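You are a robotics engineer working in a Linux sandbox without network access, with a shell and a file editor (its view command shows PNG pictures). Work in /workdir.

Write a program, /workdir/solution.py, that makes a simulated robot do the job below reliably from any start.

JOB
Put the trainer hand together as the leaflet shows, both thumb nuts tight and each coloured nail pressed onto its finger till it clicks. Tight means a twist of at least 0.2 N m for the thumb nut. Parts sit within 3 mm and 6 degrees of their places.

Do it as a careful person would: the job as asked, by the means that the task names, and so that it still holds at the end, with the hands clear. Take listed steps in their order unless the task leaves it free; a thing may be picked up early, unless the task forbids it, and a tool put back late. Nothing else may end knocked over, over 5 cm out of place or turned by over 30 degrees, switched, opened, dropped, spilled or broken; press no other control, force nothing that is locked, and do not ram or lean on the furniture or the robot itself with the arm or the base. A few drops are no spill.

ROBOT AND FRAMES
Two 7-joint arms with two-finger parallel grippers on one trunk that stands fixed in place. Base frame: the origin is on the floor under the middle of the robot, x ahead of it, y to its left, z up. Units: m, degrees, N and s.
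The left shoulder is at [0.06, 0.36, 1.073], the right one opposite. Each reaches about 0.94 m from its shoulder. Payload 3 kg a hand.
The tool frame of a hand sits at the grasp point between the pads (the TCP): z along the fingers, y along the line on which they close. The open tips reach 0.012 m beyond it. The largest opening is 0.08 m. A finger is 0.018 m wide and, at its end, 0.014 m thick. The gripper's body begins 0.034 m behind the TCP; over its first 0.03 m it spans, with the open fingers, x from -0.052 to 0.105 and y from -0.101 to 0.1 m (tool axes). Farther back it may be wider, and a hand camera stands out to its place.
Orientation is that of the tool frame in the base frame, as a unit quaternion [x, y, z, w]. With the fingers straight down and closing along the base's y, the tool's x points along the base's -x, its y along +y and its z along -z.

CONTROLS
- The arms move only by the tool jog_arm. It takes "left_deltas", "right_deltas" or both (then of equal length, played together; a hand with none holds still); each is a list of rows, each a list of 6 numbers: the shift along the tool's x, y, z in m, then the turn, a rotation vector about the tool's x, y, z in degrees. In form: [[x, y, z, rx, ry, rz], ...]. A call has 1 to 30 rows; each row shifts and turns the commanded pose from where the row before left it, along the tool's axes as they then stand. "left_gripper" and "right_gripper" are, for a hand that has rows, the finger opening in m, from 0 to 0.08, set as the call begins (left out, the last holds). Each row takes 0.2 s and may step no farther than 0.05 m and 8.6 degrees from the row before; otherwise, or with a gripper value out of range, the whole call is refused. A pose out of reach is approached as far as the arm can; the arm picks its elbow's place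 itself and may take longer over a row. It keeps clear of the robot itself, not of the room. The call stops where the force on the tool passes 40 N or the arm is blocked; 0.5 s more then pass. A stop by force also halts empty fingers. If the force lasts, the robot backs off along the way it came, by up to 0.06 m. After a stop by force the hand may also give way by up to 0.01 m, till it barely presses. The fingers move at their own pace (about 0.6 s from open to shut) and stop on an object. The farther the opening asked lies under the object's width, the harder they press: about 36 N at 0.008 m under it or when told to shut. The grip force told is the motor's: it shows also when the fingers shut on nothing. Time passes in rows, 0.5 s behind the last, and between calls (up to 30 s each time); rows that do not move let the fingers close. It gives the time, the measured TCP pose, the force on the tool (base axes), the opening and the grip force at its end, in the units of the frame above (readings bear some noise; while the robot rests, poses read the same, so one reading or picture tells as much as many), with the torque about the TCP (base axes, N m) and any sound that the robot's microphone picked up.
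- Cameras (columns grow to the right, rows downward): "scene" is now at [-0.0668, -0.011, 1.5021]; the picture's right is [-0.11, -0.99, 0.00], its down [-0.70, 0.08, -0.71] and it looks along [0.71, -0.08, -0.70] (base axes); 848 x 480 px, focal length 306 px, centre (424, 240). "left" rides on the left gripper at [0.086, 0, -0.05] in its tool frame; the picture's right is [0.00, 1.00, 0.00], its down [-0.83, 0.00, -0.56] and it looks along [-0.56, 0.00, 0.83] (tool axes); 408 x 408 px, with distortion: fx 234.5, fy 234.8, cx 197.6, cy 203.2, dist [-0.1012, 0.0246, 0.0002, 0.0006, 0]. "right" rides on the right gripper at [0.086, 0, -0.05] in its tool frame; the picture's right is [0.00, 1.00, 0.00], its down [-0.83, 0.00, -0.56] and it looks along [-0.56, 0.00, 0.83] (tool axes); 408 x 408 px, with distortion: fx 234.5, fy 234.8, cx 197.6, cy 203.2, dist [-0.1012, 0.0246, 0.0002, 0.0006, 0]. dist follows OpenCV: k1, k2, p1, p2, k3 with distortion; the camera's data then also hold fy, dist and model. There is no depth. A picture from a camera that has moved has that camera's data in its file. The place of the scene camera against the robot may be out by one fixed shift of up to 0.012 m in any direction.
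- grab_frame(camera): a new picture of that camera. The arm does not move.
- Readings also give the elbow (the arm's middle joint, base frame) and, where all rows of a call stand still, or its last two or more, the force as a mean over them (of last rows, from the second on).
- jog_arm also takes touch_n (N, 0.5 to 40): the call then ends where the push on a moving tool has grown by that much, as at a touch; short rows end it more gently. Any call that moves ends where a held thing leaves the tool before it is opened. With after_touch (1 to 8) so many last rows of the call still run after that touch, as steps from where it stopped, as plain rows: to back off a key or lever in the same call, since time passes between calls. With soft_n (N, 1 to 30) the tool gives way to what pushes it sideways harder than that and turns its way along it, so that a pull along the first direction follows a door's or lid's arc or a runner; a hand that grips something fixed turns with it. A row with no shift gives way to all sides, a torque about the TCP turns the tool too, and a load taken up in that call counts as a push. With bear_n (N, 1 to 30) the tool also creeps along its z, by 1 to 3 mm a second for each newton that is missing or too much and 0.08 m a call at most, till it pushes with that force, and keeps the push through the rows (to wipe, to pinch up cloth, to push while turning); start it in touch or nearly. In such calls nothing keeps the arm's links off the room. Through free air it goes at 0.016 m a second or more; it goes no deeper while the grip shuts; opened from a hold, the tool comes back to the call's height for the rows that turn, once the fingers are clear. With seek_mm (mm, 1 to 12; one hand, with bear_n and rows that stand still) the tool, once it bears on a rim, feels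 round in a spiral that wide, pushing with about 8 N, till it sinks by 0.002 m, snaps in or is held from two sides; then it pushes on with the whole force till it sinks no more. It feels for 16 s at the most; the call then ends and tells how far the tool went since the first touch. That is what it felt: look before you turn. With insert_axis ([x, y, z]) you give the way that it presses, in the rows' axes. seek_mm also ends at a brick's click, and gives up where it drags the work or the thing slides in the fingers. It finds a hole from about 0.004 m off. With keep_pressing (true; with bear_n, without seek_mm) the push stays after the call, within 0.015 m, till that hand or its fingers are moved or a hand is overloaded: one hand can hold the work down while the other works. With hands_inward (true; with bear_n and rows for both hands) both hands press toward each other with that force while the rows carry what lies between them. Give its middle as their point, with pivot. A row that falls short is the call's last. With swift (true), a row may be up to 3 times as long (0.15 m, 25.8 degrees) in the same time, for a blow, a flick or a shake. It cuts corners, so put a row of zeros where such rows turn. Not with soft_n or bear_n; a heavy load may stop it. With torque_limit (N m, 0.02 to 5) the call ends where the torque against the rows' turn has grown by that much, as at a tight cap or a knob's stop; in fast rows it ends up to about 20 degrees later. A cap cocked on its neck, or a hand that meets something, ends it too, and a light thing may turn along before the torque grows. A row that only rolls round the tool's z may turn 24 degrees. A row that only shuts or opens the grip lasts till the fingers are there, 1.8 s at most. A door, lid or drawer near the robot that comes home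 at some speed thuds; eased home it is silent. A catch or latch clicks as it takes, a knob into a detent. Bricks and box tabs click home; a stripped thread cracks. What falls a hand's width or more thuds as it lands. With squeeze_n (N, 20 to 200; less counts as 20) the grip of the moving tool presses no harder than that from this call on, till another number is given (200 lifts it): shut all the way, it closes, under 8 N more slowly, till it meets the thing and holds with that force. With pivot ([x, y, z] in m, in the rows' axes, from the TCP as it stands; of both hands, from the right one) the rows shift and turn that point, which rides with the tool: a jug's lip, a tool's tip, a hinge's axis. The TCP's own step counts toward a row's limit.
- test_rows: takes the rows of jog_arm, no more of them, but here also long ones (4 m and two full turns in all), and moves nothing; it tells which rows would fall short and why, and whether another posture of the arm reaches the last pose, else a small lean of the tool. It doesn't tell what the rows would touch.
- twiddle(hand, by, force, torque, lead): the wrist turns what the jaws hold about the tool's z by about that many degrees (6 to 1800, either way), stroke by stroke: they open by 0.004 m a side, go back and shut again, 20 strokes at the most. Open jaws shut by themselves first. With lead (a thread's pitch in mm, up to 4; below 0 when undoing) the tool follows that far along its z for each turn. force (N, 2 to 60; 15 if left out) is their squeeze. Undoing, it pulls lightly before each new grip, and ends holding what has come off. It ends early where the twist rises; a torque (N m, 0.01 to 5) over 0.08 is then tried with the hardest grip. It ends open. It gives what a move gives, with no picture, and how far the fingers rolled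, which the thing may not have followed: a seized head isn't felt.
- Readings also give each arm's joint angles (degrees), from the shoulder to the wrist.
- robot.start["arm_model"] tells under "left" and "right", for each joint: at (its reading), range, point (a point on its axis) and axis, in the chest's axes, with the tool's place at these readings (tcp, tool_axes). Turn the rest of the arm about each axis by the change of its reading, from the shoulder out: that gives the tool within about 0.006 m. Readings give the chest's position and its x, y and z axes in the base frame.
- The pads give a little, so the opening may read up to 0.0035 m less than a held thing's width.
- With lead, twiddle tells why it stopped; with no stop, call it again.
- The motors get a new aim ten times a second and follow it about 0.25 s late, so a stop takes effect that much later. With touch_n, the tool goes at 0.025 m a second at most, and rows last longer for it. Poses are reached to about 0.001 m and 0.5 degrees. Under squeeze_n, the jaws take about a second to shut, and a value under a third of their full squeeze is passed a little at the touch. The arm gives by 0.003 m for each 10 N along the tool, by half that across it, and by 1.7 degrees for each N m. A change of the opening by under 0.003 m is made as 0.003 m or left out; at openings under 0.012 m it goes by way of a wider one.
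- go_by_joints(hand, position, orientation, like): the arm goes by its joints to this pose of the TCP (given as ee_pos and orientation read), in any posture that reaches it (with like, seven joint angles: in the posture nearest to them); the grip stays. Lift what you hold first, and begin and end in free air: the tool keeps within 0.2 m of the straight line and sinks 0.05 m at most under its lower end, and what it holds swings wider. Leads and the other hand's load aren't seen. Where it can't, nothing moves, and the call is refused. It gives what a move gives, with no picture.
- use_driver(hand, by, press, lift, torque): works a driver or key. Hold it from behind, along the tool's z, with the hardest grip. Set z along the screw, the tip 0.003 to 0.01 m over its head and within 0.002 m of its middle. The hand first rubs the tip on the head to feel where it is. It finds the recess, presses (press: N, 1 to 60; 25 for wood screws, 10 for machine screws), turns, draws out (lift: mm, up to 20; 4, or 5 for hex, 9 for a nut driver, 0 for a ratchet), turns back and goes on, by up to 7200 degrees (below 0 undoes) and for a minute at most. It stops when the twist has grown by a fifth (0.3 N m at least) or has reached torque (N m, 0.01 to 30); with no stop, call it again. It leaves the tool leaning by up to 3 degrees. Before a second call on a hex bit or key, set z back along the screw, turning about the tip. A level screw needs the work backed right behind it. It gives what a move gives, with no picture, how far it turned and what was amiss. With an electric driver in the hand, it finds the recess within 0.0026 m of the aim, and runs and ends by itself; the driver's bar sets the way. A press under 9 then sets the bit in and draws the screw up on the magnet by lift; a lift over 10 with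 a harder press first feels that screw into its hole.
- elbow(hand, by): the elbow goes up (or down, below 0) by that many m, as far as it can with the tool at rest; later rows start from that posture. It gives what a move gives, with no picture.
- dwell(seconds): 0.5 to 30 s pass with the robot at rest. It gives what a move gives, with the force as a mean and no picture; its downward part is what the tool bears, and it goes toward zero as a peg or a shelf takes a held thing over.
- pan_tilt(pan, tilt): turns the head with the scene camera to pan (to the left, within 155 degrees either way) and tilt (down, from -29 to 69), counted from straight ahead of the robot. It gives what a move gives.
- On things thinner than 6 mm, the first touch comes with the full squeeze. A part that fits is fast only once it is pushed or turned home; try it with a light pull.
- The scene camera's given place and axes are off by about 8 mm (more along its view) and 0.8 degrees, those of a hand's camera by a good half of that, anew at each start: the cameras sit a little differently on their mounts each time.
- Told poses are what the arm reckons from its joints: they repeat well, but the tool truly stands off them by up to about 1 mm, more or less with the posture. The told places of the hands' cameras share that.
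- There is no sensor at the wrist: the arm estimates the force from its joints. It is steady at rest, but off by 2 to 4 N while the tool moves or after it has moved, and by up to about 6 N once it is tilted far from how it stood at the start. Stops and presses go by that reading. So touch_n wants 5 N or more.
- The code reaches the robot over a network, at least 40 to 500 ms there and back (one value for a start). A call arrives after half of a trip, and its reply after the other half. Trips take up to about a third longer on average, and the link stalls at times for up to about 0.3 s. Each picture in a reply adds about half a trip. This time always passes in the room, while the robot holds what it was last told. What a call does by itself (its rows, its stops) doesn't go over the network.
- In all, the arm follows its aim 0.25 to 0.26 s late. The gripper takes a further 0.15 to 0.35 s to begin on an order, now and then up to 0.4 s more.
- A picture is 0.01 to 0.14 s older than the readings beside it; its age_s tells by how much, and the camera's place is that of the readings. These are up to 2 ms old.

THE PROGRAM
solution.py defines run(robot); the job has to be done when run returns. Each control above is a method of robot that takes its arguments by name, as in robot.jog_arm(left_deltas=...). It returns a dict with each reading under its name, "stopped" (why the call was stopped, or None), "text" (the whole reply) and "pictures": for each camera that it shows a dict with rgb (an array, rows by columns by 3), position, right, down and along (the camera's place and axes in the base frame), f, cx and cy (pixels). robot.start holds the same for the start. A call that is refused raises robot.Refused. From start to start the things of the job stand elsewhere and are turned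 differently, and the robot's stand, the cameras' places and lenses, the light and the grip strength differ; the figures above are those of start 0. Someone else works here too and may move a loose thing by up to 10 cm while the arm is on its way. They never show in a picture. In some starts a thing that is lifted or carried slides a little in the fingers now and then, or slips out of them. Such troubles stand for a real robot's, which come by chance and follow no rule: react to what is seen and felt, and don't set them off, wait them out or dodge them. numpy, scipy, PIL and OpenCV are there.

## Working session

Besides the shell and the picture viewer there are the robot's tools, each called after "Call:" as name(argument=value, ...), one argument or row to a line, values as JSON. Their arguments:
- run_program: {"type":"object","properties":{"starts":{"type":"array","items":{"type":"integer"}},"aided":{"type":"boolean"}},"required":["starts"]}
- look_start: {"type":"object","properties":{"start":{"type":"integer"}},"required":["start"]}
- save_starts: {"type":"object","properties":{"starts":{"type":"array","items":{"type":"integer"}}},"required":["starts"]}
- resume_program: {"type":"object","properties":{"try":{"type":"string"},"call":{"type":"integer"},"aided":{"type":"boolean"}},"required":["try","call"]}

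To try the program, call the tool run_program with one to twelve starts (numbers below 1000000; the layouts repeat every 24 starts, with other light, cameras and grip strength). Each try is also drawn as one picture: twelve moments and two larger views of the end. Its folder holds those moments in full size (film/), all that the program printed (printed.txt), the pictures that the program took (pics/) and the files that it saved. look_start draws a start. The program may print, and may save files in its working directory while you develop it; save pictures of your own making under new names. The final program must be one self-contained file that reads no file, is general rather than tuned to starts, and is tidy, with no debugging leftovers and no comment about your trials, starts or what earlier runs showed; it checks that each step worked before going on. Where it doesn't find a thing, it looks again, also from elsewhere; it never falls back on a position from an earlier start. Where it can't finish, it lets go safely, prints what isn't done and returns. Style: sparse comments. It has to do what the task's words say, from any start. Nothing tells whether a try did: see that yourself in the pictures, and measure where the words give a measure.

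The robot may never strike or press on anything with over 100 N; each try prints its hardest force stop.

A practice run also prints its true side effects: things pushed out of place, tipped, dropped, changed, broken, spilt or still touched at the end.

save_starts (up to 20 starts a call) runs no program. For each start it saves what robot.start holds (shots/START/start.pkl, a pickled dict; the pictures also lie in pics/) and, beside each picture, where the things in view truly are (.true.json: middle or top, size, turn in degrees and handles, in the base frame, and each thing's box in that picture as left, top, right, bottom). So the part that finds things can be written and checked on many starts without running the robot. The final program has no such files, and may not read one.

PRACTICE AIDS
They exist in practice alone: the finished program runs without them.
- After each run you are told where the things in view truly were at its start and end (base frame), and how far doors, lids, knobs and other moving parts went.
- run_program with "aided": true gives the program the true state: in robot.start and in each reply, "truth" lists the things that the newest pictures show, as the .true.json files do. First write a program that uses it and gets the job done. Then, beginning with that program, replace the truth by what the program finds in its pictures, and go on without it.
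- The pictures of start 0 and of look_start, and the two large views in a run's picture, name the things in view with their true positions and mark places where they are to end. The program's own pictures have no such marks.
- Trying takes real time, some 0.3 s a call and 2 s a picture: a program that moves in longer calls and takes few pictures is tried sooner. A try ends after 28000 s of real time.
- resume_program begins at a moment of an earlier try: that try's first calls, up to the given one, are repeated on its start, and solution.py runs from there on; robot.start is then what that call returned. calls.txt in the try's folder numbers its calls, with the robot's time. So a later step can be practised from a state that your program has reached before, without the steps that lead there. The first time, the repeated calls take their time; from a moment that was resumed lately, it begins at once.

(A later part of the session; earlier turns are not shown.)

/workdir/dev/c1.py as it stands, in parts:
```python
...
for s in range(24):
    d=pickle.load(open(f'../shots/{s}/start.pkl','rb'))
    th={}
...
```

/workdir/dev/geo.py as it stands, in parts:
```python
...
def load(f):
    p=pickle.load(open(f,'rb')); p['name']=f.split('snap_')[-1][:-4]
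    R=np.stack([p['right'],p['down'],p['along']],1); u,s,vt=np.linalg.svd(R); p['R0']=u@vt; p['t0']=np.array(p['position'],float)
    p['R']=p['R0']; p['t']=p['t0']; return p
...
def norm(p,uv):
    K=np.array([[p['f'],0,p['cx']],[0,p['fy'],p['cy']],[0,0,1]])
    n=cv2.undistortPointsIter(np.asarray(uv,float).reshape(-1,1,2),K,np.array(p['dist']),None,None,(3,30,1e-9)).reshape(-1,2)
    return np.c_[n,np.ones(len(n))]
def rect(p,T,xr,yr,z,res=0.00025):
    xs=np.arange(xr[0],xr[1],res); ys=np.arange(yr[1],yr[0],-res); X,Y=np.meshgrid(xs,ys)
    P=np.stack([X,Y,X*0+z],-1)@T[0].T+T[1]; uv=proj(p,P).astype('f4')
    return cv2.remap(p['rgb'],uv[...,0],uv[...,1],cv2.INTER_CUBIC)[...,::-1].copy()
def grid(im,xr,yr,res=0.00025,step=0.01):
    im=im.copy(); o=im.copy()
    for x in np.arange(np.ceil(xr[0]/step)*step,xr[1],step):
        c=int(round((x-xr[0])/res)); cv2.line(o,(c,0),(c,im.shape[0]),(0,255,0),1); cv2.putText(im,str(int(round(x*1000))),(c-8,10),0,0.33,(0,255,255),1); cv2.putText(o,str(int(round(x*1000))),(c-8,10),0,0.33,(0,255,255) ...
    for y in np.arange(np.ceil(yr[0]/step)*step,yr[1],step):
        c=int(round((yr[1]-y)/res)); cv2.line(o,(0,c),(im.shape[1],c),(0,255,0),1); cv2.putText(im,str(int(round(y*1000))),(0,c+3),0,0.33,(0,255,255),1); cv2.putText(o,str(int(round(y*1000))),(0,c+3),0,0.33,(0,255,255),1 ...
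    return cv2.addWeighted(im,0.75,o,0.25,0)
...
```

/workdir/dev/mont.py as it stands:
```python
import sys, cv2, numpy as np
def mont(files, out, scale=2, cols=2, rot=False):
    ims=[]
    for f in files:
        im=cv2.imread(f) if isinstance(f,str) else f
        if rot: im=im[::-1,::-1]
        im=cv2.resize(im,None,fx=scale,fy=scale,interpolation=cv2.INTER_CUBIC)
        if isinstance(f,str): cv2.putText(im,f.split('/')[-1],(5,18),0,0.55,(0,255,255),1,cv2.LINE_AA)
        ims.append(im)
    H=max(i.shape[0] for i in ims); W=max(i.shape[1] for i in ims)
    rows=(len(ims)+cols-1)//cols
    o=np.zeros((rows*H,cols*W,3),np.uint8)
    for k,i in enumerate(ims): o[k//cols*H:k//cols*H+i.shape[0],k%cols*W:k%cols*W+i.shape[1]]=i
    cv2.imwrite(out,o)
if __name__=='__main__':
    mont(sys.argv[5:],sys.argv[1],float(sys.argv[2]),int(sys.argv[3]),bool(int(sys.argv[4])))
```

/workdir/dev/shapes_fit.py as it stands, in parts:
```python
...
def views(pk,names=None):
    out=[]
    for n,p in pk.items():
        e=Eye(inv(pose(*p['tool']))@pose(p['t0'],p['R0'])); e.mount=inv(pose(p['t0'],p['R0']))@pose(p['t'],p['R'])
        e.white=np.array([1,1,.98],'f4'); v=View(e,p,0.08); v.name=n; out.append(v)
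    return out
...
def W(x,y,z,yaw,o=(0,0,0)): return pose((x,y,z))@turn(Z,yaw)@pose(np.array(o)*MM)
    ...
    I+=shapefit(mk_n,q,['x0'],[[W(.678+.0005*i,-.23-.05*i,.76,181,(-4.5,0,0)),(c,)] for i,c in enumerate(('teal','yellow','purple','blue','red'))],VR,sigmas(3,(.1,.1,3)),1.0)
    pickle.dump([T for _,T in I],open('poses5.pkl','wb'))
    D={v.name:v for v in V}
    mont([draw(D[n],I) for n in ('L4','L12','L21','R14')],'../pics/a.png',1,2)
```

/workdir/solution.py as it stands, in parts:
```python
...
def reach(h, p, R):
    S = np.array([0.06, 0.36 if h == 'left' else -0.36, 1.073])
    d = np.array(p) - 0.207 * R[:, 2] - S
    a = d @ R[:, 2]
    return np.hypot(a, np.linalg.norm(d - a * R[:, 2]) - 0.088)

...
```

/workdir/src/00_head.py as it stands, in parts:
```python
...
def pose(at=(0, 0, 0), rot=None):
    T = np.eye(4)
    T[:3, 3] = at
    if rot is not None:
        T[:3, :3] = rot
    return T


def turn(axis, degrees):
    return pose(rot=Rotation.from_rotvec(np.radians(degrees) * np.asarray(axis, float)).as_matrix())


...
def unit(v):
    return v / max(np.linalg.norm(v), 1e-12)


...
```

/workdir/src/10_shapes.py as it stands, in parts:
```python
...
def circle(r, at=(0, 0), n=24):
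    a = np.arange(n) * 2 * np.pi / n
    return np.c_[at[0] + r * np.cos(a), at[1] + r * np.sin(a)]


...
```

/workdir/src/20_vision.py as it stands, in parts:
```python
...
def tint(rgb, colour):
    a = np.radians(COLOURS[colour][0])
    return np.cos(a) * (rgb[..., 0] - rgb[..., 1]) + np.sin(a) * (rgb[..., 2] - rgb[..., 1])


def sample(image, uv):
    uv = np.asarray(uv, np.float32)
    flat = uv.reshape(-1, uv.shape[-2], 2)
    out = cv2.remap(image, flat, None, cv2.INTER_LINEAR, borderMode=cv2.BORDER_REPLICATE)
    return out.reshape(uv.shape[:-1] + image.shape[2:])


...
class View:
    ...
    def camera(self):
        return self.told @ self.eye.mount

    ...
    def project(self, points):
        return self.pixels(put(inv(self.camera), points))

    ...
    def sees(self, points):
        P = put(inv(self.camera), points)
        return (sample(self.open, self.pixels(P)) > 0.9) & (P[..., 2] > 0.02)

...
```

View /workdir/pics/a.png

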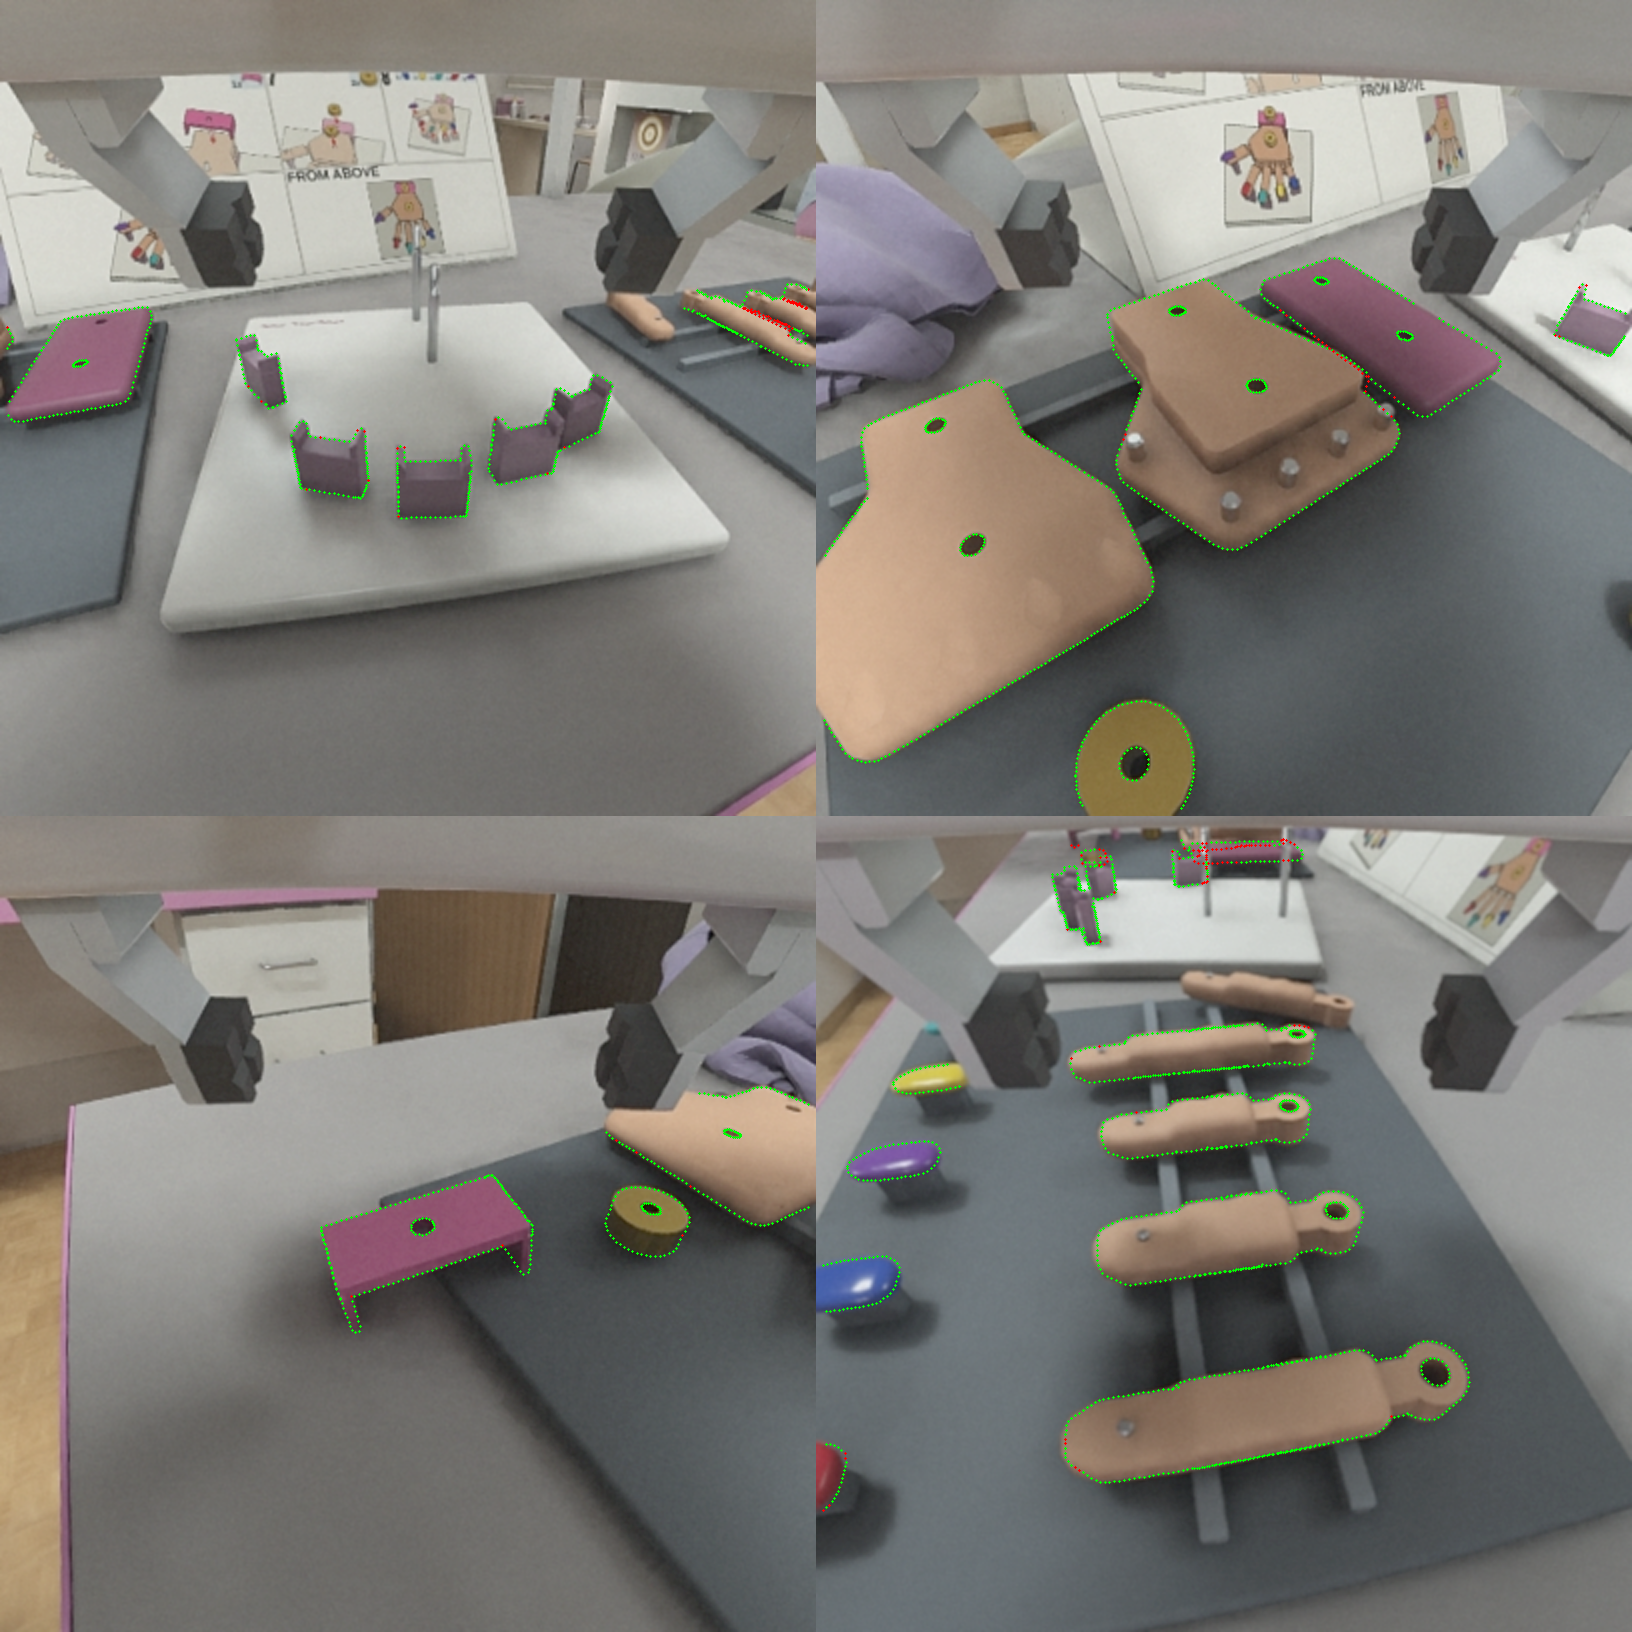

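```bash
cd /workdir/dev; cat > m4.py <<'E'
from shapes_fit import *
import geo
from scipy.optimize import minimize
pk=pickle.load(open('v5.pkl','rb')); V=views(pk); Ts=pickle.load(open('poses5.pkl','rb'))
B,BK,PA,CU,CF,N0,N1,F0,F1,F2,F3=Ts[:11]
def disc(T,x0,r,vs):
    def f(x):
        s=0
        for v in vs:
            a=put(T,np.c_[np.vstack([circle(r*k,x[:2],12) for k in (.3,.6,.9)]),np.full(36,x[2])]*MM); b=put(T,np.c_[circle(r*1.35,x[:2],24),np.full(24,x[2])]*MM)
            m=lambda P:(lambda c:np.clip(tint(c,'skin')/(c.mean(-1)+10),0,.4).mean())(sample(v.rgb,v.project(P)))
            s+=m(a)-m(b)
        return s/len(vs)
    o=minimize(f,x0,method='Nelder-Mead',options=dict(initial_simplex=np.array(x0)+np.vstack([np.zeros(3),np.eye(3)]),xatol=.01,fatol=1e-6)); return o.x.round(2),round(o.fun,3),len(vs)
def near(T,p,d=.19): 
    P=put(T,np.array([p])*MM); return [v for v in V if np.linalg.norm(v.camera[:3,3]-P)<d and v.sees(P)[0]]
for p in ((-44,3),(-31,-32),(-9.5,-32),(12,-32),(33,-32)): print('pin',disc(PA,[*p,18],2.2,near(PA,[*p,18])))
for T,L in ((F0,82),(F1,68),(F2,52),(F3,54)): print('peg',disc(T,[L,0,12.5],1.6,near(T,[L,0,12],.17)))
def stud(x0,vs):
    def f(x):
        s=0
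        for v in vs:
            P=put(B,np.c_[np.full(12,x[0]),np.full(12,x[1]),np.linspace(14,36,12)]*MM); side=unit(np.cross(P[0]-v.camera[:3,3],Z))
            m=lambda k:sample(v.rgb,v.project(P+side*k*MM)).mean()
            s+=(m(-x[2]+.7)+m(x[2]-.7))/(m(-x[2]-.7)+m(x[2]+.7))
        return s/len(vs)
    o=minimize(f,x0,method='Nelder-Mead',options=dict(initial_simplex=np.array(x0)+np.vstack([np.zeros(3),np.eye(3)*.5]))); return o.x.round(2),round(o.fun,3),len(vs)
for y in (0,56): print('stud',stud([0,y,2.5],[v for v in near(B,[0,y,20],.33) if v.name in 'L0 L1 L2 L3 L4 L5 R0 R1 R2 R3 R4'.split()]))
def show(n,T,xr,yr,z,res,st=.01): return geo.grid(geo.rect(pk[n],(T[:3,:3],T[:3,3]),xr,yr,z,res),xr,yr,res,st)
side=B@pose(rot=np.array([Y,Z,X]).T)
mont([show('R16',W(.76,-.328,.74,-89),(-.16,.16),(-.14,.14),.008,.0006,.02),show('R8',W(.76,-.328,.74,-89),(-.16,.16),(-.14,.14),.015,.0006,.02),show('R2',side,(-.015,.075),(0,.085),0,.0002),
 show('L0',W(.832,.22,.74,-90),(-.17,.17),(-.14,.14),.008,.0006,.02),show('L22',W(.832,.22,.74,-90),(-.17,.17),(-.14,.14),.015,.0006,.02),show('L24',N0@turn(Z,-150)@pose(rot=np.array([X,Z,-Y]).T),(-.03,.03),(-.02,.03),0,.00012,.005)],'../pics/a.png',1,3)
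E
python3 m4.py
```

```text
pin (array([-45.44,   3.19,  17.18]), np.float64(-0.1), 6)
pin (array([-32.88, -32.28,  19.21]), np.float64(-0.131), 7)
pin (array([-11.05, -32.02,  19.11]), np.float64(-0.135), 8)
pin (array([ 11.03, -32.18,  19.21]), np.float64(-0.146), 7)
pin (array([ 32.59, -31.43,  18.44]), np.float64(-0.111), 6)
peg (array([ 8.178e+01, -4.000e-02,  1.175e+01]), np.float64(-0.139), 7)
peg (array([ 6.764e+01, -1.000e-02,  1.150e+01]), np.float64(-0.144), 4)
peg (array([51.66,  0.06, 11.69]), np.float64(-0.14), 10)
peg (array([53.66, -0.14, 11.48]), np.float64(-0.158), 5)
stud (array([-0.29,  0.02,  2.73]), np.float64(0.811), 11)
stud (array([-0.73, 56.32,  2.59]), np.float64(0.866), 9)
```

View /workdir/pics/a.png

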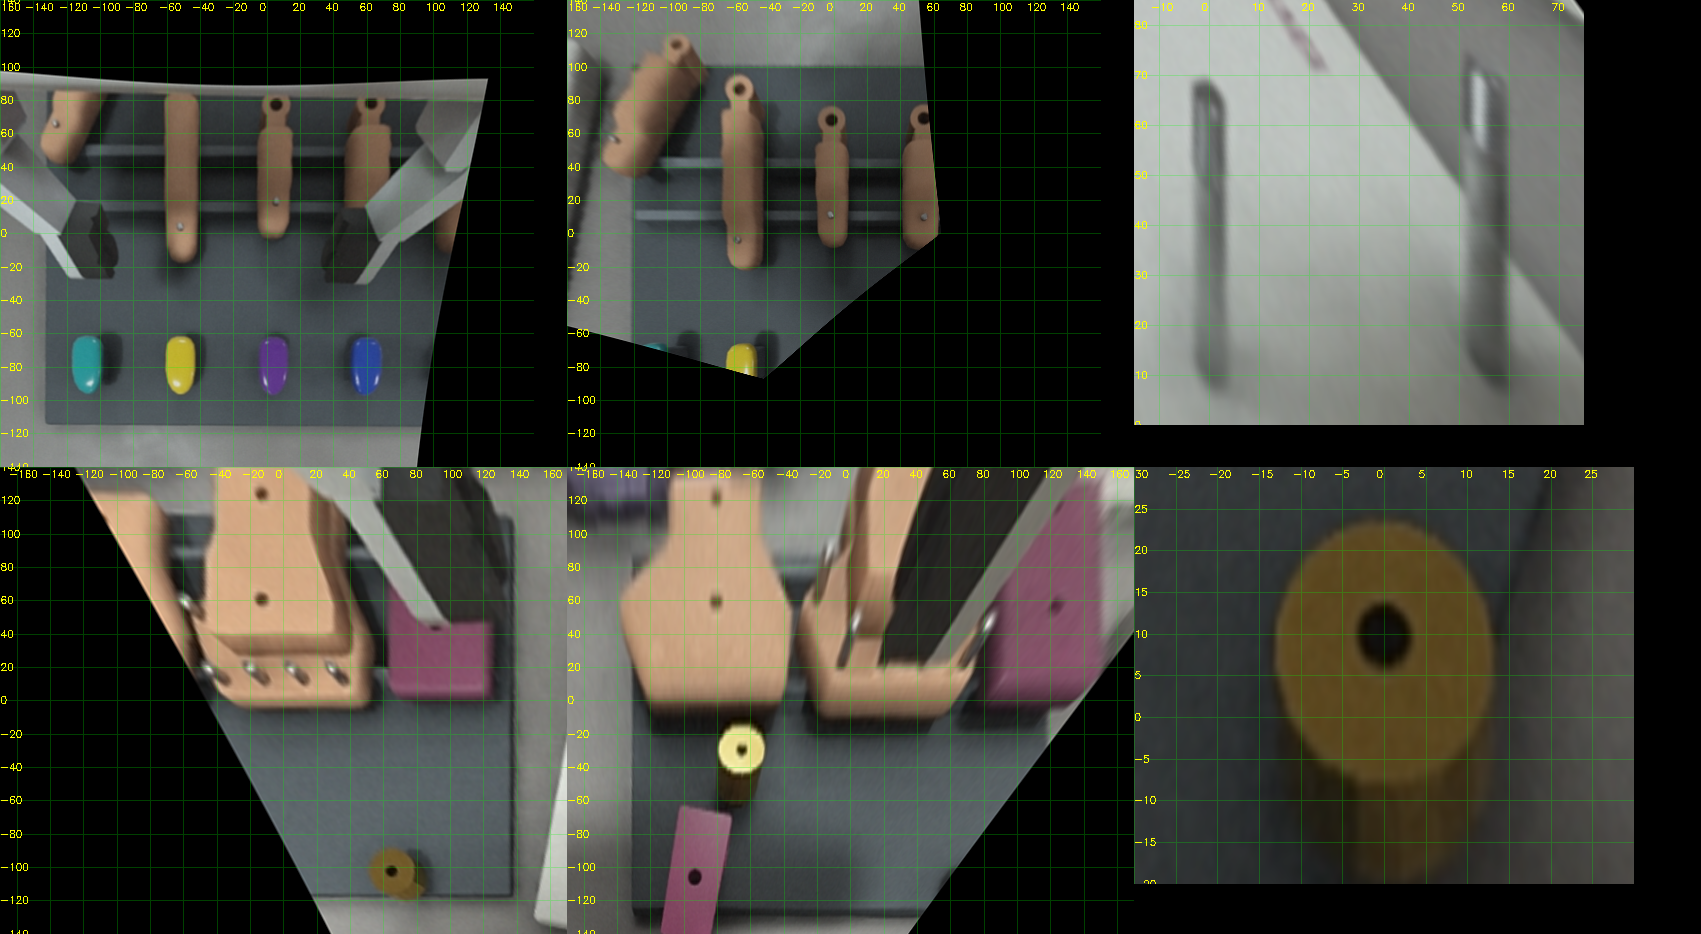

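```bash
cd /workdir
cd dev; python3 - <<'E'
from geo import *
from mont import mont
ims=[]
for s in range(24):
    d=pickle.load(open(f'../shots/{s}/start.pkl','rb')); p=d['pictures']['left' if s not in (10,) else 'scene']
    p['R']=np.stack([p['right'],p['down'],p['along']],1); p['t']=p['position']; p.setdefault('dist',np.zeros(5)); p.setdefault('fy',p['f'])
    T=(np.array([[0,1,0],[-1,0,0],[0,0,1.]]),np.zeros(3)); xr=(-.35,.45);yr=(.48,1.12)
    im=rect(p,T,(-.5,.3),yr,.74,0.003); im=grid(im,(-.5,.3),yr,.003,.1); cv2.putText(im,str(s),(30,30),0,0.6,(0,0,255),2); ims.append(im)
mont(ims,'../pics/a.png',1,6)
E
```

```text
(no output)
```

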